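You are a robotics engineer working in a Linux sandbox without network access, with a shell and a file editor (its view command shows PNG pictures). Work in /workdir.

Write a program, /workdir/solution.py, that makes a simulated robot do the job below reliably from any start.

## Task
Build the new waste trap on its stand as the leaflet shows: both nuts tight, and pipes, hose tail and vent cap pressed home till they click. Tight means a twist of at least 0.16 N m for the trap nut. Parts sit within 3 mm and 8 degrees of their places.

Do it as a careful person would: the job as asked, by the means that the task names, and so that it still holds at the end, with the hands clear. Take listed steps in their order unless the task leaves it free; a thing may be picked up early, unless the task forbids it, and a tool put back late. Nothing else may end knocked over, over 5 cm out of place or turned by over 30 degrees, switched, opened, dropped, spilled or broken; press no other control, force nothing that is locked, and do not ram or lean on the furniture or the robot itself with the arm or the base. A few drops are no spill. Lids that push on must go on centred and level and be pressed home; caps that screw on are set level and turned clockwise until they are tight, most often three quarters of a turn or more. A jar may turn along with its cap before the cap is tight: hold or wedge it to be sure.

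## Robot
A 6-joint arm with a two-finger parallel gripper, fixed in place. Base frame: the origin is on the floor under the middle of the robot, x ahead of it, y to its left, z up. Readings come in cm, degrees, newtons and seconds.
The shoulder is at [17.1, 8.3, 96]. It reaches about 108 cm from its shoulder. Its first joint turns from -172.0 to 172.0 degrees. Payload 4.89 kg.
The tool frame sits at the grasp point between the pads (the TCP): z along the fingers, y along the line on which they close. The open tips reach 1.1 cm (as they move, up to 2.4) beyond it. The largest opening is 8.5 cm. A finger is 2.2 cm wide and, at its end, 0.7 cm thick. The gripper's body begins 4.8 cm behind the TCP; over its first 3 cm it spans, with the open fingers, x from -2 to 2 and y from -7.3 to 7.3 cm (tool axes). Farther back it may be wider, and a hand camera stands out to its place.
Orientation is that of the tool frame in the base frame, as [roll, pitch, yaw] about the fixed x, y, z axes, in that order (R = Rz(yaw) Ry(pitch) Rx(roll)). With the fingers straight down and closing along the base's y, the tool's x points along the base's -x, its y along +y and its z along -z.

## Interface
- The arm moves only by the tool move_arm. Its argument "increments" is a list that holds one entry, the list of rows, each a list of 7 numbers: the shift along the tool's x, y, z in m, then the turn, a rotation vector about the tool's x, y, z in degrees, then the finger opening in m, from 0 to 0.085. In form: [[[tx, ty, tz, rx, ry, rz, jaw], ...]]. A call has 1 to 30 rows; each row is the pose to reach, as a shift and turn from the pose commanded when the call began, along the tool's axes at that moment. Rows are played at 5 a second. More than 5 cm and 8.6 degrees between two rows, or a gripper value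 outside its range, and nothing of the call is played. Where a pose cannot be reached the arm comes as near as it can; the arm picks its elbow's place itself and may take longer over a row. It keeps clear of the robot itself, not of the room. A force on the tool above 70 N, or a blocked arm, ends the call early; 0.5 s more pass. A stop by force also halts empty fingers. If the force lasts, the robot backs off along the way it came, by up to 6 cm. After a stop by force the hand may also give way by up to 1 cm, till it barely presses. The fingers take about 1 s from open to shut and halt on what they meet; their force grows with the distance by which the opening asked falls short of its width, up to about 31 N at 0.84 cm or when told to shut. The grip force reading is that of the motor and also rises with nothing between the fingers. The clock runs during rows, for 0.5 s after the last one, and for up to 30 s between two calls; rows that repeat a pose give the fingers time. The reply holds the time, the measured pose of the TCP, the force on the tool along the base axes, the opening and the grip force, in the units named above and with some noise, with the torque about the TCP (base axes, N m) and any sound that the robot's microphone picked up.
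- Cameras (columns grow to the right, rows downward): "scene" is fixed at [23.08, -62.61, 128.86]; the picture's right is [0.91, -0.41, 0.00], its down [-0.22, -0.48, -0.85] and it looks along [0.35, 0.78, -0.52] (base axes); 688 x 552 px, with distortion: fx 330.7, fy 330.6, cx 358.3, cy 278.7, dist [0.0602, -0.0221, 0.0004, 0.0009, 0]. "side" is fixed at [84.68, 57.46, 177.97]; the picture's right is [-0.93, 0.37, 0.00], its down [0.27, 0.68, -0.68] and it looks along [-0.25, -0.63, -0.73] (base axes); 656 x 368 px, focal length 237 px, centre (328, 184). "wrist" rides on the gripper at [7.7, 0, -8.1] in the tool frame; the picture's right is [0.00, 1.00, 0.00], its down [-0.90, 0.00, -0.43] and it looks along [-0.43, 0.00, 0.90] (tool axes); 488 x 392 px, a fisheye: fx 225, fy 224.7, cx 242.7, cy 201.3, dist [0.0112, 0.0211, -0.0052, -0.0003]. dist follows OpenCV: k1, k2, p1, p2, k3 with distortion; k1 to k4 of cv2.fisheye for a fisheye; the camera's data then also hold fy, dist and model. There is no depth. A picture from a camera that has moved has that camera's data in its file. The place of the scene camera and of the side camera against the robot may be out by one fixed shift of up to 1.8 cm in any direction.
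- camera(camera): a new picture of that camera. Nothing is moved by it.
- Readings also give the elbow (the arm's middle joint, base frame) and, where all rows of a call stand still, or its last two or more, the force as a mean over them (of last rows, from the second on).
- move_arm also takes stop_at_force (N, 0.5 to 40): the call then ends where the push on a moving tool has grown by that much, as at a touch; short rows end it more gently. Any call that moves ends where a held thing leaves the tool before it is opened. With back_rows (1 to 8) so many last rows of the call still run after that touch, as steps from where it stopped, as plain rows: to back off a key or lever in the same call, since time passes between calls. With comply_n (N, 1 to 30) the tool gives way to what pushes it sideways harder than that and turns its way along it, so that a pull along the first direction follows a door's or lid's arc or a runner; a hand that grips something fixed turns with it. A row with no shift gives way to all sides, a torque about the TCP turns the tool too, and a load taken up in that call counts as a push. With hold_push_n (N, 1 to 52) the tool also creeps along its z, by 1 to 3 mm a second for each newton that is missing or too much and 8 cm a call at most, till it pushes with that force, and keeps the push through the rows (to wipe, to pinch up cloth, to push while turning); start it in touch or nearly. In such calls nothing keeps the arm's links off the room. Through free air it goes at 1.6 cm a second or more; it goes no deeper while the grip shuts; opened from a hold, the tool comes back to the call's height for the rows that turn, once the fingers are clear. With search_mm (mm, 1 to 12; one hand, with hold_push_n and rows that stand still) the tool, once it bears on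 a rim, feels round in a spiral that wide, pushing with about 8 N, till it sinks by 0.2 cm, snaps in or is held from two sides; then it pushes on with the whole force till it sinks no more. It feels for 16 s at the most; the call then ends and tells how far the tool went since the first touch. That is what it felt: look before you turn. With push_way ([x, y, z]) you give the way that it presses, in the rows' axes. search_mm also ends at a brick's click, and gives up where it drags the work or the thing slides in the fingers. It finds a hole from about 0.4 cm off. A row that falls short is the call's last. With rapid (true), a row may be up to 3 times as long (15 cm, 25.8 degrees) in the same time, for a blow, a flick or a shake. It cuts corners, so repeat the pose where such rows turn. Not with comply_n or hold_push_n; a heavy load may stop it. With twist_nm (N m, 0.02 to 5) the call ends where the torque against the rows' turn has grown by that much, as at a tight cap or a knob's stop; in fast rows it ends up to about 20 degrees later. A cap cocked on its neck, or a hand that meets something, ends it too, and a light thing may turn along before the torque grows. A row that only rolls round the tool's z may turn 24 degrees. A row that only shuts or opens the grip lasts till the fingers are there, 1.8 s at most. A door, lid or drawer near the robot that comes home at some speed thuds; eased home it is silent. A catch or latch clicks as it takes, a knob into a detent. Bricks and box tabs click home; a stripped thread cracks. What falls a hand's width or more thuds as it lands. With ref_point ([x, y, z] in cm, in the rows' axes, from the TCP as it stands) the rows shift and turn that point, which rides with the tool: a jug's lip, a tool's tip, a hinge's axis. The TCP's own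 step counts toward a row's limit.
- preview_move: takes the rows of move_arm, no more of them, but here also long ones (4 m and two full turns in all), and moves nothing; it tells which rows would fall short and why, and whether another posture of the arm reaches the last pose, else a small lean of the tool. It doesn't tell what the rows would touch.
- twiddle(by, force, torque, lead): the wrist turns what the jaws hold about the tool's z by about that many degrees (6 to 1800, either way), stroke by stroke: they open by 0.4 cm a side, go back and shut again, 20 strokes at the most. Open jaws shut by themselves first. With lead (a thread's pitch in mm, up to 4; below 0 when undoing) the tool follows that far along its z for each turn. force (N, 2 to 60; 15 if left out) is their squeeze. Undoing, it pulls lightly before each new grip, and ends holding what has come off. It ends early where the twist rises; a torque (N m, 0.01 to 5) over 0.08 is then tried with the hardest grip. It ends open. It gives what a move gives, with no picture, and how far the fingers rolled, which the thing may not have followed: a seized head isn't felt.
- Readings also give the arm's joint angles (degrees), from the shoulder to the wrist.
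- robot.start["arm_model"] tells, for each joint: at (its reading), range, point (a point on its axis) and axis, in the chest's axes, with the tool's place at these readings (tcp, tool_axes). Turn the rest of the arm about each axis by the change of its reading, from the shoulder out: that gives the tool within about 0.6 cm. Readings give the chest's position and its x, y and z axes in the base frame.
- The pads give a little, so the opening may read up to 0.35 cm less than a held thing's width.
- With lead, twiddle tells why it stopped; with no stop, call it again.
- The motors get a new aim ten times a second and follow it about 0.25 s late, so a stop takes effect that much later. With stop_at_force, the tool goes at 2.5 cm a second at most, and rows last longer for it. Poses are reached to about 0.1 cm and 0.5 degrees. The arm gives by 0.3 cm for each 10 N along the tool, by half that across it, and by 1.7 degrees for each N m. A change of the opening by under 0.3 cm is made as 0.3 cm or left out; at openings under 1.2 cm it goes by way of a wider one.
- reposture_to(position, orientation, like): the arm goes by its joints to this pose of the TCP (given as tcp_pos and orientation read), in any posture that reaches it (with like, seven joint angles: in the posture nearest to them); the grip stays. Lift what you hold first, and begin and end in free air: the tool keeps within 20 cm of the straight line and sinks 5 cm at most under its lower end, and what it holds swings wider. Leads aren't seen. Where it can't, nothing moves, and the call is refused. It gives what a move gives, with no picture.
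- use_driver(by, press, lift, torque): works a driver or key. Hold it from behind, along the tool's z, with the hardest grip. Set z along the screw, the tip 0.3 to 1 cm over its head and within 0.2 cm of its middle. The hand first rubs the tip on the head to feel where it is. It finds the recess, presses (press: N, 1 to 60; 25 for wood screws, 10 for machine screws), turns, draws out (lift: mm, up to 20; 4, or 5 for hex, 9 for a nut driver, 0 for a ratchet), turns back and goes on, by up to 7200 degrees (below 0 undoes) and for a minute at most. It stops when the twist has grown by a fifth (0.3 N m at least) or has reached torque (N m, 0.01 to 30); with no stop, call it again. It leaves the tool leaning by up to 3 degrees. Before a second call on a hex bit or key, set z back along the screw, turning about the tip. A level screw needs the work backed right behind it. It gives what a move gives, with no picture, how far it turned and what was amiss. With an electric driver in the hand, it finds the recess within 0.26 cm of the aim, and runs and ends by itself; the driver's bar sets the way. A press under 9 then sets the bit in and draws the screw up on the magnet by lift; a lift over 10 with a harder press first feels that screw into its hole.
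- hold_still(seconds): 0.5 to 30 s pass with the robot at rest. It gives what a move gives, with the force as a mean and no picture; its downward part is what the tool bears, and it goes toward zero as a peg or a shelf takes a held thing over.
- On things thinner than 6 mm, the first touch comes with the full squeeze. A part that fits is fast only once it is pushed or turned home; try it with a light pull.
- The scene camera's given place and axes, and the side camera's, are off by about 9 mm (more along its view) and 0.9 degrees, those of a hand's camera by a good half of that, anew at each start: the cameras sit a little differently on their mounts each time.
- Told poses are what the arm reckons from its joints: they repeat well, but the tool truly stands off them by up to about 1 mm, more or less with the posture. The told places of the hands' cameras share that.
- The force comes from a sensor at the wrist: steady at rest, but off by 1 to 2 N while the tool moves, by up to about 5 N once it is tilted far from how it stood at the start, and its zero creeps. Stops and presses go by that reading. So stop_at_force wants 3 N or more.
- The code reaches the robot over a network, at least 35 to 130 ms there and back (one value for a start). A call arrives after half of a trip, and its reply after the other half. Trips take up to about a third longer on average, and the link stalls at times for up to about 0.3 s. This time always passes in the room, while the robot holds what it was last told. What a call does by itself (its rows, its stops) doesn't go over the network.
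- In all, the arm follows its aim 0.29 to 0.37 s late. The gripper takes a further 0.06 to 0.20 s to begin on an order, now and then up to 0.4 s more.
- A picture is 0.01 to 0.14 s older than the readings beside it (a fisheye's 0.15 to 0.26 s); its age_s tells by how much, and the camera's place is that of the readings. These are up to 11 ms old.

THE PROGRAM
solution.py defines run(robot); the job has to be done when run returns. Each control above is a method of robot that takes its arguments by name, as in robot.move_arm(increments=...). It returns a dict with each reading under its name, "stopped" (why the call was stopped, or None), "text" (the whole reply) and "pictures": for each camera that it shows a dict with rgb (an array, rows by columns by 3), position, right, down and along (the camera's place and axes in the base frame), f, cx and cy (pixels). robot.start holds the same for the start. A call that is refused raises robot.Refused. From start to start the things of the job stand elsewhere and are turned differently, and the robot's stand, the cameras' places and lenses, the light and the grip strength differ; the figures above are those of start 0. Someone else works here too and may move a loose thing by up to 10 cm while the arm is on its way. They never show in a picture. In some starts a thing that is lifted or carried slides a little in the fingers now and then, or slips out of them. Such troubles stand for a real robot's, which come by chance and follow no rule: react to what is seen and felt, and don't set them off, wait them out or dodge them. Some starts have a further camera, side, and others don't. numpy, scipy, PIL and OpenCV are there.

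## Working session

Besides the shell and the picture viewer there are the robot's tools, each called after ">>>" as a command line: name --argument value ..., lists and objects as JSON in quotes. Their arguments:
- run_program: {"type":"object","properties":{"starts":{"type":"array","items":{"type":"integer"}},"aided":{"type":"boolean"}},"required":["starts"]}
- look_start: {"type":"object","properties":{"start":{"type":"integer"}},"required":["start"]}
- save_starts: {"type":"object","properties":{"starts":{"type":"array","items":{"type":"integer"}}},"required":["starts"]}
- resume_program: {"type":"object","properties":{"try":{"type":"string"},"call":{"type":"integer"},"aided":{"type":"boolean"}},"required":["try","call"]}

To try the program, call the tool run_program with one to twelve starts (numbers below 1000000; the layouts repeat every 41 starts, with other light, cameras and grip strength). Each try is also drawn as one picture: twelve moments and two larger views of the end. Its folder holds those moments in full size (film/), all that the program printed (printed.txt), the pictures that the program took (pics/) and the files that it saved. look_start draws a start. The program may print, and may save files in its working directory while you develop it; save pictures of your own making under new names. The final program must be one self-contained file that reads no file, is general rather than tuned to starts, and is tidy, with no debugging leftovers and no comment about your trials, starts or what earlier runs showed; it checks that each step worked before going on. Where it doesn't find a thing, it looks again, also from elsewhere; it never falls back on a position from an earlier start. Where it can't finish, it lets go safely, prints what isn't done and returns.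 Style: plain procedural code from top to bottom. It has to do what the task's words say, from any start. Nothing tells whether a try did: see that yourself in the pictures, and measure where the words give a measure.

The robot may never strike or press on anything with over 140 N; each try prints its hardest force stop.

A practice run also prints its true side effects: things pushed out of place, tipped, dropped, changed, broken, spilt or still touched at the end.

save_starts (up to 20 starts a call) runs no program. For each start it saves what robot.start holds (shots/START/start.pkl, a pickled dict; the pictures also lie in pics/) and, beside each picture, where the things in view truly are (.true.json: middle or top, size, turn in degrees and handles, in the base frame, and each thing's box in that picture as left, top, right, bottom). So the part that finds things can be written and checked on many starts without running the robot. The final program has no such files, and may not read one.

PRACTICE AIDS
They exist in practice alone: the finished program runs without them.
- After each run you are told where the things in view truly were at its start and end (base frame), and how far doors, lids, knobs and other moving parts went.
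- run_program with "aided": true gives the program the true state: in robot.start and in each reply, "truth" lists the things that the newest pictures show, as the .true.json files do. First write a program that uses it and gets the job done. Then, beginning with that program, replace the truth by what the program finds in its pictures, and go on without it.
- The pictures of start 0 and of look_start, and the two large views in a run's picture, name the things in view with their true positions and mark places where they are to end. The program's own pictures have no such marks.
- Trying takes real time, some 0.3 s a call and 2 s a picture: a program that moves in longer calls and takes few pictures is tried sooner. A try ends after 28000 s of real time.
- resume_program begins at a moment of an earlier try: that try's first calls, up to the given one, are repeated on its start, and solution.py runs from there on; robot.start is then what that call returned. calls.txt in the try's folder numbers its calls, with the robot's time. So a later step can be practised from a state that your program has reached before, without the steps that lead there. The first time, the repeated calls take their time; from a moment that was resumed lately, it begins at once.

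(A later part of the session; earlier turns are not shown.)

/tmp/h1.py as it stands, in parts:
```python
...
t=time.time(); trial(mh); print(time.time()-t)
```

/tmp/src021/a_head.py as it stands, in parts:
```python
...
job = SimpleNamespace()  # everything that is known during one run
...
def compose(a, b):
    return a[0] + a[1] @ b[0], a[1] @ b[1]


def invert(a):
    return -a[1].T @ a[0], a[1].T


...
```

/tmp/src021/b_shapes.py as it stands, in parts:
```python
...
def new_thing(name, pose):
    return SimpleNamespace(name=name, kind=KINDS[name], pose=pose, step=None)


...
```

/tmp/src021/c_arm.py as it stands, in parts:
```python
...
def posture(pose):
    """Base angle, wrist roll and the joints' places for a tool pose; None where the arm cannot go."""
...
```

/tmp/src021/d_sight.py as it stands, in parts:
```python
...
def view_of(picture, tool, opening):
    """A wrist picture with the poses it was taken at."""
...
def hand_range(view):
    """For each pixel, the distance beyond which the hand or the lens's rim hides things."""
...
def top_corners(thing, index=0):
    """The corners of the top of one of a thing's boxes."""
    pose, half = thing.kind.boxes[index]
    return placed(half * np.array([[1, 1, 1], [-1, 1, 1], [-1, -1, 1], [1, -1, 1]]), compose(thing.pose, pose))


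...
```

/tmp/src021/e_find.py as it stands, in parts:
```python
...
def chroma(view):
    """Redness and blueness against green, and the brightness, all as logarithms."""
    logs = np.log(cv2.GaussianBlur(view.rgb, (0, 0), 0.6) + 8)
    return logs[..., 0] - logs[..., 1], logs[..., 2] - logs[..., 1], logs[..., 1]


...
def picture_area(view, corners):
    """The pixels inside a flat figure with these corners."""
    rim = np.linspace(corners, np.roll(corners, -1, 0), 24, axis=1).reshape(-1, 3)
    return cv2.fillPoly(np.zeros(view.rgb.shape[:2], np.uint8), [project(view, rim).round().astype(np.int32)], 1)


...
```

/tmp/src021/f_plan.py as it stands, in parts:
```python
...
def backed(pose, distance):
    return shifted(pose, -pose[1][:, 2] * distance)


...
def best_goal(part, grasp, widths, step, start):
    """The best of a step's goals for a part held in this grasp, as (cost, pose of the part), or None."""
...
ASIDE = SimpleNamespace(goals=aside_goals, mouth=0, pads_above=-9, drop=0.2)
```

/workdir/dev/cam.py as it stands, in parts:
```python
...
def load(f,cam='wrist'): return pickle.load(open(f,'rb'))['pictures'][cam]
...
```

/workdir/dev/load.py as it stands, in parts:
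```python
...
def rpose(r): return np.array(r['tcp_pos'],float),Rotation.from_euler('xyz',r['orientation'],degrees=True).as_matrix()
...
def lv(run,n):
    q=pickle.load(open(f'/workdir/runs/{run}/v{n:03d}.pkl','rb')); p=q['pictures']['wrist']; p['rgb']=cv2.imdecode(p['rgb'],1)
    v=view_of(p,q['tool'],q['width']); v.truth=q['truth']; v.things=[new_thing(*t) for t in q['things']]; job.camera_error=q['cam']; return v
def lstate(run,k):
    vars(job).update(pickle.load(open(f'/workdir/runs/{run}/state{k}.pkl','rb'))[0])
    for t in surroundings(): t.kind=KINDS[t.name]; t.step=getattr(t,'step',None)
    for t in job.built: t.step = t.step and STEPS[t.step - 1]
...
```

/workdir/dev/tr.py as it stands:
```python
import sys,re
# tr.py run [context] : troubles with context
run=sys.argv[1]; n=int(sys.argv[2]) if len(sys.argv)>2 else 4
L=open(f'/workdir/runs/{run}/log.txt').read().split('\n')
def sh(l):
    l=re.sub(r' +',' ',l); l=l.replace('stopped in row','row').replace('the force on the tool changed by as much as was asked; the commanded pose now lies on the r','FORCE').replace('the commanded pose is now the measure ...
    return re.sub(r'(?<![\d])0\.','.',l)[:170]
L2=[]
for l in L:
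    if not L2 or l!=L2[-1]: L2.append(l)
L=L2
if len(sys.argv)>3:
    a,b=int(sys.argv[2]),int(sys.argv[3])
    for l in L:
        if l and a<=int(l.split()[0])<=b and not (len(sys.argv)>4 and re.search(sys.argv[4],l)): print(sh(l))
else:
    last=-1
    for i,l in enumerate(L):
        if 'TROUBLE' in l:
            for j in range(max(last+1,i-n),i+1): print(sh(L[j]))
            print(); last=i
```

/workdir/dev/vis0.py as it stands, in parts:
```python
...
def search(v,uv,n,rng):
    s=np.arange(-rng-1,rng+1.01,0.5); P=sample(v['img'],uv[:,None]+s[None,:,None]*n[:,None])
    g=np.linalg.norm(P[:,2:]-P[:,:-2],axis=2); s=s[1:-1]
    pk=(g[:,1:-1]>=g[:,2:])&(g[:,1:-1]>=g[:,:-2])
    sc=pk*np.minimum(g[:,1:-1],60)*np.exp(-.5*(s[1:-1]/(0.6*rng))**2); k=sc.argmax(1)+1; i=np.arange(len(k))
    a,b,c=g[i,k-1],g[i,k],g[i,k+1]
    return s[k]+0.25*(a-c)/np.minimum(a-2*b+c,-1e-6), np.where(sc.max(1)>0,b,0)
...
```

View /tmp/a.png

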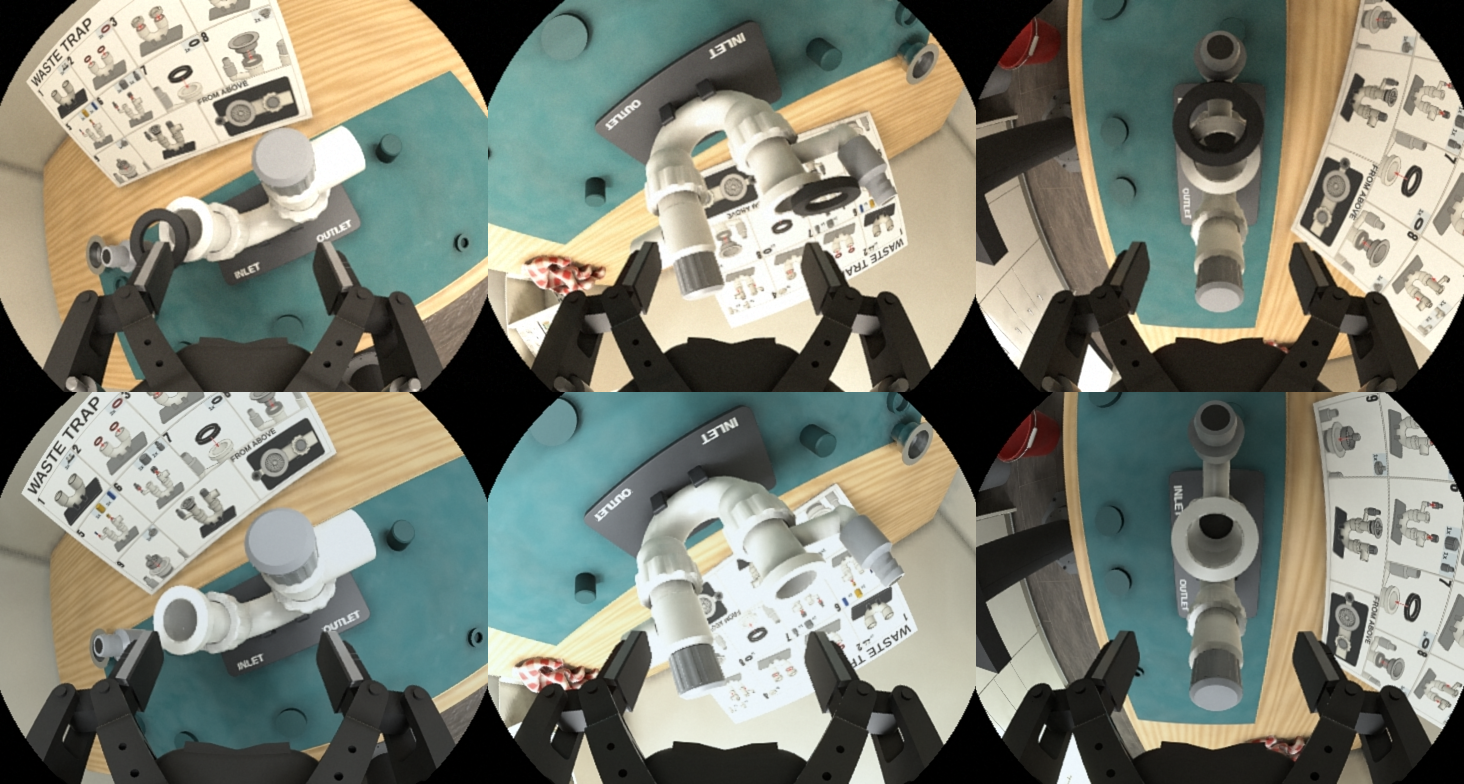

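```bash
cd /workdir; cat > /tmp/q.py <<'E'
import re,glob,numpy as np,collections
rows=collections.defaultdict(list)
for f in glob.glob('/workdir/runs/0[12][0189]_start*/log.txt'):
    if f.split('/')[3][:3] not in ('018','019','020','021'): continue
    for l in open(f):
        m=re.search(r'v\d+ (review|refound|search|found) ([a-z ]+) \[.*sh ([\d.-]+) n (\d+) m ([\d-]+) ERR \[([^\]]*)\]',l)
        if m:
            e=np.linalg.norm([float(x) for x in m[6].split()])
            rows[m[1],e<0.6 if e<0.6 or e>1.2 else None].append((float(m[3]),int(m[5]),m[2],f.split('/')[3],round(e,1)))
for tag in ('review','refound','search'):
    T=sorted(rows[tag,True],key=lambda r:r[0]+r[1]/250); F=sorted(rows[tag,False],key=lambda r:-r[0]-r[1]/250)
    print(tag,len(T),len(F))
    print(' T',[(r[0],r[1],r[2][-5:]) for r in T[:14]])
    print(' F',[(r[0],r[1],r[2][-5:],r[3][1:3]+r[3][9:],float(r[4])) for r in F[:14]])
E
python3 /tmp/q.py; cat > /tmp/q2.py <<'E'
exec(open('/workdir/dev/load.py').read())
import json
out=[]
for d in glob.glob('/workdir/shots/*'):
    st=pickle.load(open(d+'/start.pkl','rb')); v=view_of(st['pictures']['wrist'],rpose(st),8.5); job.camera_error=(np.zeros(3),np.eye(3))
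    T=[t for f in glob.glob(d+'/pics/*.true.json') for t in (lambda j: j if isinstance(j,list) else j.get('things',[]))(json.load(open(f)))]
    s=[t for t in T if t['name']=='red seal']
    if len(s)<2: print(d,'no'); continue
    ys=[t['centre'][1] for t in s]
    b=new_thing('board',(np.array([s[0]['centre'][0]+9.5,(max(ys)+min(ys))/2,75.1]),np.eye(3)))
    m=cv2.erode(picture_area(v,top_corners(b)),np.ones((9,9)))>0; m&=hand_range(v)>100
    red,blue,l=chroma(v); m&=red<np.percentile(red[m],60) if m.sum() else m
    if m.sum()>200: out.append((int(d.split('/')[-1]),m.sum(),*[float('%.2f'%np.median(x[m])) for x in (red,blue,l)]))
out.sort(key=lambda r:r[3]-r[2])
print(' '.join('%d:(%.2f %.2f %.1f)'%(r[0],*r[2:]) for r in out))
E
python3 /tmp/q2.py
```

```text
review 987 276
 T [(0.33, 0, ' tail'), (0.35, 0, ' tail'), (0.35, 0, ' tail'), (0.38, -4, ' tail'), (0.39, 0, 't cap'), (0.42, 0, 'ainer'), (0.42, 3, ' tail'), (0.45, -2, 't cap'), (0.46, 5, ' tail'), (0.47, 3, ' tail'), (0.5, 2, ' tail'), (0.5, 4, ' tail'), (0.51, 2, ' tail'), (0.51, 3, ' tail')]
 F [(0.78, 30, 'asket', '2014', 48.6), (0.7, 15, 'asket', '2127', 124.7), (0.72, 6, 'valve', '199', 14.8), (0.71, 3, 'ainer', '1912', 11.0), (0.67, 12, 'asket', '2122', 27.9), (0.68, 8, 'asket', '2125', 37.2), (0.66, 11, 't cap', '2014', 48.3), (0.65, 10, 'asket', '2127', 124.5), (0.64, 11, 't cap', '2014', 48.2), (0.63, 11, 'asket', '2127', 124.5), (0.63, 9, 't cap', '2014', 48.3), (0.66, 1, ' tail', '2014', 1.3), (0.61, 13, 'ainer', '2014', 49.5), (0.61, 13, 'ainer', '2014', 49.8)]
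refound 270 177
 T [(0.38, -6, ' tail'), (0.37, -3, ' tail'), (0.36, 0, ' tail'), (0.41, -9, ' tail'), (0.4, 0, ' tail'), (0.46, -6, ' tail'), (0.45, 0, ' tail'), (0.5, 1, ' tail'), (0.51, 1, ' tail'), (0.51, 1, ' tail'), (0.5, 4, ' tail'), (0.5, 4, ' tail'), (0.51, 3, ' tail'), (0.51, 3, ' tail')]
 F [(0.98, 24, 'bowl', '192', 45.5), (0.79, 29, 'bowl', '182', 39.1), (0.81, 18, 'ainer', '193', 82.4), (0.8, 10, 'asket', '2125', 36.8), (0.73, 17, 'ainer', '2014', 50.0), (0.72, 18, 'asket', '2014', 47.7), (0.67, 21, 'ainer', '2127', 96.1), (0.71, 8, 't cap', '2117', 49.1), (0.66, 19, 'ainer', '2122', 88.8), (0.65, 18, 'ainer', '2127', 96.2), (0.65, 12, 't cap', '2014', 48.4), (0.64, 13, 'ainer', '2127', 95.7), (0.63, 15, 'ainer', '2127', 95.6), (0.64, 11, 't cap', '2014', 48.3)]
search 217 91
 T [(0.58, 10, ' tail'), (0.73, 6, 'valve'), (0.67, 29, ' tail'), (0.76, 12, 'float'), (0.76, 15, 'valve'), (0.66, 40, 'asket'), (0.79, 14, 'valve'), (0.69, 44, 'ainer'), (0.69, 44, 'ainer'), (0.69, 44, 'ainer'), (0.65, 55, 'ainer'), (0.8, 18, 'valve'), (0.66, 54, 'ainer'), (0.7, 46, ' tail')]
 F [(0.81, 92, 'bowl', '2039', 1.3), (0.95, 18, 'bowl', '2122', 7.2), (0.96, 9, 't cap', '2125', 1.4), (0.88, 25, 'asket', '2122', 67.3), (0.91, 16, 'asket', '1912', 2.7), (0.94, 6, 'ainer', '1912', 10.9), (0.84, 26, 'asket', '2122', 67.2), (0.82, 28, 'asket', '2127', 45.0), (0.82, 22, 'asket', '2122', 68.1), (0.81, 24, 'asket', '2127', 45.0), (0.8, 24, 'asket', '2127', 44.6), (0.79, 23, ' tail', '2014', 1.4), (0.79, 20, 'asket', '2127', 75.8), (0.75, 28, 'ainer', '2127', 25.5)]
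16:(-0.26 -0.12 5.1) 42:(-0.26 -0.11 5.1) 20:(-0.27 -0.10 4.7) 9:(-0.30 -0.12 5.0) 113:(-0.28 -0.09 5.1) 11:(-0.28 -0.08 5.1) 38:(-0.29 -0.06 5.0) 21:(-0.34 -0.10 5.0) 36:(-0.35 -0.10 5.1) 108:(-0.32 -0.07 5.1) 37:(-0.32 -0.07 5.0) 100:(-0.32 -0.06 5.2) 117:(-0.32 -0.06 5.0) 34:(-0.32 -0.06 5.2) 102:(-0.33 -0.06 5.0) 116:(-0.32 -0.05 5.1) 43:(-0.36 -0.08 5.0) 111:(-0.34 -0.06 5.1) 22:(-0.33 -0.05 5.0) 32:(-0.36 -0.07 5.0) 33:(-0.33 -0.04 5.0) 7:(-0.33 -0.04 5.1) 39:(-0.36 -0.06 5.2) 5:(-0.35 -0.05 4.9) 6:(-0.35 -0.05 5.0) 109:(-0.35 -0.05 5.0) 114:(-0.33 -0.03 4.9) 30:(-0.35 -0.04 4.9) 104:(-0.33 -0.02 5.0) 0:(-0.35 -0.04 5.1) 4:(-0.36 -0.05 5.0) 17:(-0.35 -0.03 5.0) 26:(-0.35 -0.03 5.0) 29:(-0.35 -0.03 5.0) 18:(-0.35 -0.03 5.1) 35:(-0.38 -0.06 4.9) 13:(-0.36 -0.04 5.3) 107:(-0.33 -0.01 5.0) 24:(-0.35 -0.02 5.0) 2:(-0.37 -0.04 5.0) 110:(-0.38 -0.05 5.0) 12:(-0.37 -0.04 5.1) 23:(-0.36 -0.02 5.0) 41:(-0.37 -0.03 5.0) 40:(-0.36 -0.02 5.0) 28:(-0.36 -0.02 5.1) 10:(-0.32 0.02 5.1) 101:(-0.38 -0.04 4.8) 3:(-0.38 -0.03 5.2) 118:(-0.35 0.00 5.0) 106:(-0.40 -0.03 5.0) 103:(-0.38 -0.01 4.9) 14:(-0.36 0.02 5.0) 112:(-0.38 0.01 5.0) 19:(-0.40 -0.01 4.9) 115:(-0.38 0.01 5.1) 25:(-0.41 -0.01 5.0) 105:(-0.40 -0.00 4.9) 27:(-0.39 0.02 5.1) 119:(-0.39 0.02 5.2) 31:(-0.42 0.01 5.0) 8:(-0.45 -0.00 4.9) 1:(-0.43 0.02 4.9) 15:(-0.43 0.03 5.1)
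```

```bash
cd /workdir; cat >> /tmp/q.py <<'E'
print(collections.Counter((r[3],r[2]) for r in rows['review',True] if r[0]<0.62 or r[1]<6))
E
python3 /tmp/q.py | tail -1; python3 dev/tr.py 021_start25 8 | grep -B8 'out of reach' | cut -c1-150; python3 dev/tr.py 021_start18 5| cut -c1-150
```

```text
Counter({('020_start14', 'hose tail'): 137, ('020_start40', 'bowl'): 51, ('020_start30', 'inlet pipe'): 2, ('018_start2', 'inlet pipe'): 1, ('020_start15', 'gasket'): 1, ('020_start33', 'strainer'): 1, ('019_start2', 'inlet pipe'): 1, ('021_start25', 'vent cap'): 1, ('021_start17', 'inlet pipe'): 1, ('019_start7', 'vent float'): 1, ('020_start30', 'vent cap'): 1, ('020_start36', 'inlet pipe'): 1, ('021_start29', 'vent cap'): 1, ('019_start12', 'check valve'): 1})
 1207 v182 built .80 748.00 [78.12 .97 85.97] -.03
 1207 v182 inspect gasket [78.11 5.47 92.24] tilt .4 sh .94 n 182 m 52 ERR [ .01 -.03 -.06] tilt 0 yaw -90.0
 1207 v182 off [-.01 -.06 .02] .44
 1207 v182 ===== bowl call 631 real 2361
 1219 v184 review bowl [91.65 29.57 76.22] tilt 58.8 sh .71 n 221 m 67 ERR [ .05 .07 -.28] tilt 59 yaw 83.0
 1219 v184 plan 2.36 lean 13/60 (8.00 8.50) tcp [-.47 -.12 4.78] cam el -14
 1222 v185 before grasp .52 138
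 1222 v185 final bowl [91.63 29.54 76.1 ] tilt 61.1 sh .67 n 412 m 34 ERR [ .03 .04 -.4 ] tilt 59 yaw 83.0
 1222 v185 TROUBLE a pose is out of reach
--
 1239 v188 review bowl [91.65 29.51 76.36] tilt 58.6 sh .73 n 304 m 71 ERR [ .05 .01 -.14] tilt 59 yaw 83.0
 1257 v191 built .83 1395.00 [78.14 .97 85.97] -.03
 1257 v191 check gasket [78.12 5.48 92.23] tilt .2 sh .94 n 268 m 43 ERR [ .02 -.02 -.07] tilt 0 yaw -90.0
 1257 v191 ===== bowl call 655 real 2434
 1267 v193 review bowl [91.63 29.5 76.3 ] tilt 58.9 sh .72 n 222 m 64 ERR [ .03 -. -.2 ] tilt 59 yaw 83.0
 1267 v193 plan 2.35 lean 13/60 (8.00 8.50) tcp [-.38 -.31 4.78] cam el -14
 1271 v194 before grasp .52 140
 1271 v194 final bowl [91.61 29.49 76.14] tilt 61.2 sh .67 n 414 m 30 ERR [ .01 -.01 -.36] tilt 59 yaw 83.0
 1271 v194 TROUBLE a pose is out of reach
 823 v113 final vent float [90.1 1.85 74.85] tilt 90.0 sh .75 n 122 m 16 ERR [-.1 -.05 -.15] tilt 90 yaw 96.0
 829 v113 grip vent float 2.00 1.95
 831 v114 held [.06 .04 .04] [-.44 .79 .49] sh .87 n 21 ERR [-.1 .01 -.23] tilt 90 yaw 98.0
 831 v114 aside .50 [64.54 -3. 74.86] .00
 851 v114 > row 5: FORCEo [62.25 -3.06 76.98] [ 2.7 -.7 2.8]
 855 v114 TROUBLE the hand did not get where it should
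```

```bash
cd /workdir; python3 dev/tr.py 021_start27 60 480 'peck|built|short|aim|check|held' | cut -c1-140 | head -44; echo; python3 dev/tr.py 021_start17 4 | cut -c1-140;  python3 dev/tr.py 021_start40 4 | cut -c1-140
```

```text
 72 v17 review seal [58.16 10.64 76.44] tilt .0 sh .93 n 176 m 76 ERR [ .06 .04 -.06] tilt 0 yaw -90.0
 72 v17 plan 1.51 lean 0/0 (.62 2.12) tcp [-1.41 -1.26 2.94] cam el 46
 78 v18 before grasp .89 89
 78 v18 final seal [58.15 10.63 76.44] tilt .0 sh .93 n 264 m 75 ERR [ .05 .03 -.06] tilt 0 yaw -90.0
 84 v18 grip seal .62 .61
 90 v19 TROUBLE the seal slipped out of the fingers
 113 v22 review seal [72.72 9.52 76.5 ] tilt .3 sh .29 n 102 m -0 ERR [ 4.02 -1.38 -.1 ] tilt 0 yaw -77.0
 113 v22 refound seal [68.81 10.9 76.61] tilt .5 sh .92 n 237 m 64 ERR [.11 . .01] tilt 0 yaw -77.0
 125 v25 ===== inlet seal call 64 real 235
 137 v27 review seal [68.79 10.88 76.61] tilt .5 sh .92 n 173 m 74 ERR [ .09 -.02 .01] tilt 0 yaw -77.0
 137 v27 plan 1.87 lean 15/15 (.62 2.12) tcp [1.58 1.04 3.15] cam el 61
 145 v28 before grasp .87 90
 145 v28 final seal [68.78 10.87 76.61] tilt .5 sh .91 n 263 m 68 ERR [ .08 -.03 .01] tilt 0 yaw -77.0
 151 v28 grip seal .62 .24
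 151 v28 TROUBLE the fingers did not close on the seal as they should
 170 v31 review seal [68.82 11.2 76.61] tilt .5 sh .92 n 257 m 72 ERR [ .02 -. .01] tilt 0 yaw -72.0
 187 v34 ===== inlet seal call 97 real 322
 199 v36 review seal [68.83 11.21 76.61] tilt .5 sh .85 n 172 m 60 ERR [.03 .01 .01] tilt 0 yaw -72.0
 199 v36 plan 1.92 lean 16/15 (.62 2.12) tcp [-.14 -1.89 3.16] cam el 31
 203 v37 before grasp .94 85
 203 v37 final seal [68.82 11.22 76.61] tilt .5 sh .90 n 258 m 66 ERR [.02 .02 .01] tilt 0 yaw -72.0
 209 v37 grip seal .62 .27
 209 v37 TROUBLE the fingers did not close on the seal as they should
 236 v40 review seal [68.89 11.07 76.61] tilt .5 sh .90 n 260 m 70 ERR [.09 .07 .01] tilt 0 yaw -72.0
 250 v43 ===== inlet seal call 130 real 427
 262 v45 review seal [68.88 11.07 76.61] tilt .5 sh .93 n 175 m 74 ERR [.08 .07 .01] tilt 0 yaw -72.0
 262 v45 plan 2.00 lean 15/15 (.62 2.12) tcp [-1.07 -1.57 3.16] cam el 31
 267 v46 before grasp .95 84
 267 v46 final seal [68.88 11.08 76.61] tilt .5 sh .93 n 259 m 74 ERR [.08 .08 .01] tilt 0 yaw -72.0
 273 v46 grip seal .62 .27
 273 v46 TROUBLE the fingers did not close on the seal as they should
 296 v49 review seal [68.63 10.94 76.61] tilt .5 sh .94 n 259 m 74 ERR [.03 .04 .01] tilt 0 yaw -79.0
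 309 v52 ===== inlet seal call 162 real 526
 319 v54 review seal [68.65 10.95 76.61] tilt .5 sh .97 n 185 m 78 ERR [.05 .05 .01] tilt 0 yaw -79.0
 319 v54 plan 2.10 lean 30/30 (.62 2.12) tcp [ 1.73 -.87 3.15] cam el 76
 330 v55 before grasp .69 97
 330 v55 final seal [68.62 10.95 76.61] tilt .5 sh .89 n 281 m 66 ERR [.02 .05 .01] tilt 0 yaw -79.0
 336 v55 grip seal .62 .27
 336 v55 TROUBLE the fingers did not close on the seal as they should
 359 v58 review seal [68.81 11.27 76.61] tilt .5 sh .93 n 270 m 74 ERR [.11 .07 .01] tilt 0 yaw -70.0
 372 v61 ===== inlet seal call 194 real 633
 384 v63 review seal [68.79 11.26 76.61] tilt .5 sh .93 n 175 m 74 ERR [.09 .06 .01] tilt 0 yaw -70.0
 384 v63 plan 2.40 lean 1/0 (.62 2.12) tcp [1.2 1.64 2.94] cam el 46
 398 v64 before grasp .00 0

 272 v46 plan .20 lean 0/0 (5.72 7.22) tcp [-. . 2.57] cam el 46
 277 v47 before grasp .79 123
 277 v47 final nut [ 69.37 -21.89 76.03] tilt .0 sh .79 n 372 m 73 ERR [-.03 .01 -.07] tilt 0 yaw 26.0
 284 v47 grip nut 5.72 .00
 284 v47 TROUBLE the fingers did not close on the nut as they should

 756 v94 peck [ .15 -.26 . ]
 759 v94 > row 5: FORCEo [78.33 -4.68 98.79] [1.7 . 1.1]
 759 v94 short [ .17 -.28 3.26] [1.7 . 1.1]
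 760 v94 short [ .15 -.27 3.24] [-.1 .1 4.4]
 762 v94 TROUBLE the outlet tee does not go into its place

 280 v46 plan .20 lean 0/0 (5.72 7.22) tcp [-. . 2.57] cam el 46
 285 v47 before grasp .68 120
 285 v47 final nut [74.05 -4.02 76.02] tilt .0 sh .71 n 367 m 64 ERR [-.05 -.12 -.08] tilt 0 yaw 154.0
 291 v47 grip nut 5.72 .00
 291 v47 TROUBLE the fingers did not close on the nut as they should
```

```bash
cd /workdir; python3 dev/tr.py 021_start17 575 900 'peck|built|short|aim|check|> row|search' | cut -c1-140 | head -30; grep -h 'held' runs/02[01]_start*/log.txt | awk '{print}' | python3 -c "
import sys,re
for l in sys.stdin:
    m=re.search(r'held \[([^\]]*)\] \[([^\]]*)\] sh ([\d.]+) n (\d+) ERR \[([^\]]*)\]',l)
    if m:
        r=[float(x) for x in m[2].split()]; e=[float(x) for x in m[5].split()]; e[2]+=.12
        if abs(r[1])>5: print(re.sub(' +',' ',l.strip())[:120], 'BAD' if sum(x*x for x in e)**.5>.35 else '')
"
```

```text
 580 v86 inspect inlet pipe [78.08 7.98 87.54] tilt .4 sh .92 n 303 m 77 ERR [-.02 -.02 -.06] tilt 0 yaw -90.0
 580 v86 off [ .02 -.06 -.13] .39
 580 v86 ===== outlet tee call 293 real 1205
 591 v88 review outlet tee [ 73.09 -36.32 77.1 ] tilt 89.8 sh .80 n 340 m 59 ERR [-.01 -.02 -. ] tilt 90 yaw 131.0
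 591 v88 plan 1.80 lean 30/60 (2.80 4.30) tcp [-.03 1.41 11.39] cam el 74
 598 v89 before grasp .87 100
 598 v89 final outlet tee [ 73.09 -36.32 77.1 ] tilt 89.7 sh .81 n 444 m 60 ERR [-.01 -.02 -. ] tilt 90 yaw 131.0
 603 v89 grip outlet tee 2.80 2.82
 605 v90 held [ .21 -.06 .85] [ 3.66 13.07 -2.11] sh .89 n 63 ERR [-.23 -.15 -.9 ] tilt 90 yaw 131.0
 612 v91 held [-.07 -.03 -.07] [ .15 -.4 .14] sh .92 n 64 ERR [-.15 .77 -.49] tilt 14 yaw -174.0
 614 v92 held [ .01 -.03 .01] [.17 .18 .05] sh .90 n 63 ERR [-.17 .79 -.43] tilt 13 yaw -174.0
 618 v92 > row 9: FORCEo [78.19 -4.39 98.73] [1.3 .1 1.6]
 624 v92 > row 6: FORCEo [78.21 -4.42 98.75] [1.5 .2 1.5]
 630 v92 > row 6: FORCEo [78.25 -4.35 98.76] [1.3 .1 1.4]
 636 v92 > row 6: FORCEo [78.12 -4.37 98.72] [1.9 .4 1.3]
 642 v92 > row 6: FORCEo [78.21 -4.29 98.74] [1.8 .1 1. ]
 648 v92 > row 5: FORCEo [78.16 -4.46 98.74] [ 1.7 -.2 .7]
 654 v92 > row 6: FORCEo [78.15 -4.35 98.72] [ 1.1 -.1 1.4]
 659 v92 > row 5: FORCEo [78.2 -4.51 98.74] [1.8 .7 1.5]
 664 v93 held [ .01 -.01 .01] [ .18 .13 -.05] sh .83 n 64 ERR [-.24 .82 -.39] tilt 13 yaw -175.0
 668 v93 > row 9: FORCEo [78.21 -4.37 98.74] [1.5 . 1.5]
 674 v93 > row 6: FORCEo [78.24 -4.41 98.74] [1.7 .2 1.7]
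 680 v93 > row 5: FORCEo [78.44 -4.39 98.79] [1.4 .3 1.2]
 685 v93 > row 6: FORCEo [77.99 -4.4 98.78] [ 1.7 -.1 1. ]
 692 v93 > row 6: FORCEo [78.22 -4.2 98.74] [1.7 .2 1.4]
 698 v93 > row 5: FORCEo [78.11 -4.56 98.76] [1.7 .2 .9]
 704 v93 > row 6: FORCEo [78.06 -4.21 98.7 ] [1.6 .2 1.2]
 709 v93 > row 5: FORCEo [78.27 -4.58 98.77] [1.9 . 1.3]
 714 v94 held [-. .01 -.01] [-.09 -.18 .04] sh .90 n 64 ERR [-.15 .84 -.43] tilt 13 yaw -175.0
 718 v94 > row 10: FORCE [78.21 -4.47 98.73] [1.9 .3 1.1]
1314 v186 held [ 0.34 0.07 -0.21] [ 0.4 -58.81 0.56] sh 0.84 n 51 ERR [0.17 0.28 0.05] tilt 1 yaw -131.0 BAD
589 v78 held [ 0.08 -0.11 0.75] [ 3.61 9.8 -1.25] sh 0.88 n 66 ERR [-0.17 -0.11 -0.67] tilt 90 yaw 135.0 BAD
605 v90 held [ 0.21 -0.06 0.85] [ 3.66 13.07 -2.11] sh 0.89 n 63 ERR [-0.23 -0.15 -0.9 ] tilt 90 yaw 131.0 BAD
```

```bash
cd /workdir; grep 'held \[' runs/01[4-9]_start*/log.txt runs/02[01]_start*/log.txt | python3 -c "
import sys,re
for l in sys.stdin:
    m=re.search(r'held \[([^\]]*)\] \[([^\]]*)\] sh ([\d.]+) n (\d+) ERR \[([^\]]*)\]',l)
    if m:
        d=[float(x) for x in m[1].split()]; r=[float(x) for x in m[2].split()]; e=[float(x) for x in m[5].split()]; e[2]+=.12
        E=sum(x*x for x in e)**.5
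        if abs(r[1])>4.5 or sum(x*x for x in d)**.5>.42: print(re.sub(r'(?<![\d])0\.','.',re.sub(' +',' ',l.strip())).replace('runs/','').replace('/log.txt','')[:125], 'BAD' if E>.35 else '')
" | tail -42; cat dev/held_test.py
```

```text
018_start4: 678 v90 held [.25 .22 .53] [ .58 16.62 -3.8 ] sh .65 n 58 ERR [.01 .75 .32] tilt 1 yaw -172.0 BAD
019_start12: 2669 v276 held [-.05 .02 .01] [-2.66 -5.78 -2.78] sh .66 n 47 ERR [-.02 -.01 -.19] tilt 1 yaw -120.0 
019_start28: 420 v60 held [-.47 -.05 .05] [.08 2.58 .8 ] sh .75 n 100 ERR [-.07 .1 -.15] tilt 2 yaw -170.0 
019_start28: 852 v115 held [-.01 .03 -.39] [-.19 11.09 -.55] sh .54 n 41 ERR [ .17 -.04 -.14] tilt 112 yaw 63.0 
019_start7: 323 v49 held [-. -.06 -.59] [.73 .3 . ] sh .76 n 86 ERR [-.07 -.25 -.03] tilt 1 yaw -118.0 
019_start7: 850 v112 held [-.11 -.06 -.56] [ -.78 -42.3 -.32] sh .88 n 27 ERR [ .09 -.24 .48] tilt 0 yaw -85.0 BAD
019_start8: 1208 v160 held [-.26 .12 .59] [-.65 .57 2.93] sh .86 n 45 ERR [ .4 .03 -.62] tilt 90 yaw -88.0 BAD
019_start8: 1217 v162 held [ .03 .02 -.03] [-.14 4.76 -2.07] sh .69 n 38 ERR [ .61 -.14 .24] tilt 3 yaw -144.0 BAD
019_start9: 703 v100 held [-.09 -.07 -.57] [ -.94 -26. -.69] sh .88 n 23 ERR [.39 .04 .36] tilt 3 yaw 154.0 BAD
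019_start9: 1126 v158 held [-.36 .13 .73] [ .13 1.62 -.49] sh .77 n 48 ERR [ .16 -.26 -.69] tilt 90 yaw 20.0 BAD
020_start28: 955 v130 held [-.33 -.05 .37] [ .21 -3.55 .07] sh .82 n 58 ERR [ .2 -. -.66] tilt 90 yaw 90.0 BAD
020_start28: 1314 v186 held [ .34 .07 -.21] [ .4 -58.81 .56] sh .84 n 51 ERR [.17 .28 .05] tilt 1 yaw -131.0 BAD
020_start36: 589 v78 held [ .08 -.11 .75] [ 3.61 9.8 -1.25] sh .88 n 66 ERR [-.17 -.11 -.67] tilt 90 yaw 135.0 BAD
021_start17: 605 v90 held [ .21 -.06 .85] [ 3.66 13.07 -2.11] sh .89 n 63 ERR [-.23 -.15 -.9 ] tilt 90 yaw 131.0 BAD
021_start21: 848 v124 held [-.33 .01 .38] [-.5 -3.74 -.29] sh .70 n 63 ERR [-.03 -.05 -.32] tilt 4 yaw 77.0 
021_start27: 411 v66 held [-.56 .04 -.08] [ .2 1.7 -.32] sh .95 n 52 ERR [.09 .05 .01] tilt 1 yaw -24.0 
021_start27: 864 v124 held [-.43 .11 .19] [-.94 -.4 -1.14] sh .61 n 39 ERR [ .15 -.01 -.03] tilt 90 yaw -71.0 
exec(open('/workdir/dev/load.py').read())
FINAL=pickle.load(open('/tmp/final.pkl','rb'))
def trial(fn,names=None,part_of=(0,1),verbose=0.2):
    R=[]
    for k,(run,name,ns,bias) in enumerate(pickle.load(open('/tmp/held.pkl','rb'))):
        if (names and name not in names) or k%part_of[1]!=part_of[0]: continue
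        if name=='vent cap' and run=='019_start12': continue
        hold=None; job.slid=False
        for i,n in enumerate(ns[:4]):
            v=lv(run,n); p=min([t for t in v.things if t.name==name],key=lambda t:np.linalg.norm(middle_of(t)-v.tool[0]))
            p.pose=compose(v.tool,hold) if hold is not None else shifted(FINAL[run,n],Z*4)
            job.board,job.leaflet=v.things[0],None; job.built=[]; job.loose=v.things[1:]; job.held=p; job.pose=v.tool; job.width=v.opening
            job.hold=compose(invert(v.tool),p.pose); job.views_held=i; bad=''
            try: fn(v)
            except Trouble: bad='TROUBLE'
            hold=job.hold; ts=[t for t in v.truth if t['name']==TRUE[name]]
            if not ts or i!=2: continue
            t=min(ts,key=lambda t:np.linalg.norm(middle_of(p)-t['centre'])); e=middle_of(p)-t['centre']-bias
            tilt=angle_between(p.pose[1][:,2],Z); tt=min(t['tilt'],180-t['tilt']) if p.kind.even else t['tilt']
            R.append((name,run,n,np.hypot(*e[:2]),e[2],tilt-tt,bad))
            if R[-1][3]>verbose or abs(e[2])>verbose+.1 or abs(tilt-tt)>3.5 or bad: print('  ',run,name,n,e,'tilt %.1f vs %d'%(tilt,tt),bad,flush=True)
    for name in dict.fromkeys(r[0] for r in R):
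        a=np.array([r[3:6] for r in R if r[0]==name]); print(name,len(a),'rms',np.sqrt((a**2).mean(0)),'median',np.median(np.abs(a),0))
```

```bash
cd /workdir; python3 dev/tr.py 021_start18 800 900 'built|check' | cut -c1-150 | head -14; head -3 runs/021_start18/calls.txt | cut -c1-200; awk '$0 ~ / 8(4[89]|5[0-9])\.?[0-9]* /' runs/021_start18/calls.txt | cut -c1-200 | head; cat > /tmp/q.py <<'E'
exec(open('/workdir/dev/load.py').read())
import re
for l in open('/workdir/runs/021_start18/log.txt'):
    if '===== vent float' in l: k=int(re.search(r'call (\d+)',l)[1]); break
lstate('021_start18',k)
v=lv('021_start18',114); job.pose=v.tool
p=[p for p in job.loose if p.name=='vent float'][0]; p.pose=[t for t in v.things if t.name=='vent float'][0].pose
grasp=compose(invert(p.pose),v.tool)
g=best_goal(p,grasp,(2,3.5),ASIDE,job.pose); t=compose(g[1],grasp); print(t[0],t[1][:,2],t[1][:,0])
for b in (0,5):
    j=posture(backed(t,b)); print(j.base_angle,j.roll,j.wrist,j.knuckle,j.elbow,j.spare,j.across@j.along)
E
python3 /tmp/q.py
```

```text
 810 v112 review vent float [90.12 1.85 74.85] tilt 90.0 sh .77 n 81 m 20 ERR [-.08 -.05 -.15] tilt 90 yaw 96.0
 810 v112 plan aside 4.60 lean 21/75 (2.00 2.70) tcp [-2.21 .59 1.78] cam el -29
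 823 v113 before grasp .64 40
 823 v113 final vent float [90.1 1.85 74.85] tilt 90.0 sh .75 n 122 m 16 ERR [-.1 -.05 -.15] tilt 90 yaw 96.0
 829 v113 grip vent float 2.00 1.95
 831 v114 held [.06 .04 .04] [-.44 .79 .49] sh .87 n 21 ERR [-.1 .01 -.23] tilt 90 yaw 98.0
 831 v114 aside .50 [64.54 -3. 74.86] .00
 851 v114 > row 5: FORCEo [62.25 -3.06 76.98] [ 2.7 -.7 2.8]
 855 v114 TROUBLE the hand did not get where it should
 876 v117 review vent float [64.33 -3.1 76.34] tilt .2 sh .76 n 124 m 18 ERR [-.07 -. .04] tilt 180 yaw -28.0
 890 v120 ===== vent float call 449 real 1902
 900 v122 review vent float [64.34 -3.09 76.34] tilt .2 sh .76 n 84 m 16 ERR [-.06 .01 .04] tilt 180 yaw -28.0
 900 v122 plan .60 lean 0/0 (2.00 3.50) tcp [. . 3.93] cam el 46
1 2.8 s move_arm
2 2.8 s camera
3 6.4 s move_arm
427 849.1 s move_arm
428 850.7 s move_arm
429 852.3 s move_arm
430 853.2 s move_arm
431 854.2 s move_arm
432 855.1 s move_arm
433 857.0 s move_arm
[62.25 -3.01 76.66] [ 0.96  0.   -0.27] [-0.27  0.   -0.96]
-29.18934334689668 -8.377280555500496 [38.91 -3.01 83.07] [36.29 -1.55 73.54] [ 40.84 -19.45 110.62] 46.43920544183044 0.47044784585132854
-34.48748573420873 -10.27531218297461 [34.09 -3.01 84.4 ] [31.48 -1.22 74.92] [ 39.25 -22.82 109.4 ] 51.4593568267492 0.5461546821200912
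```

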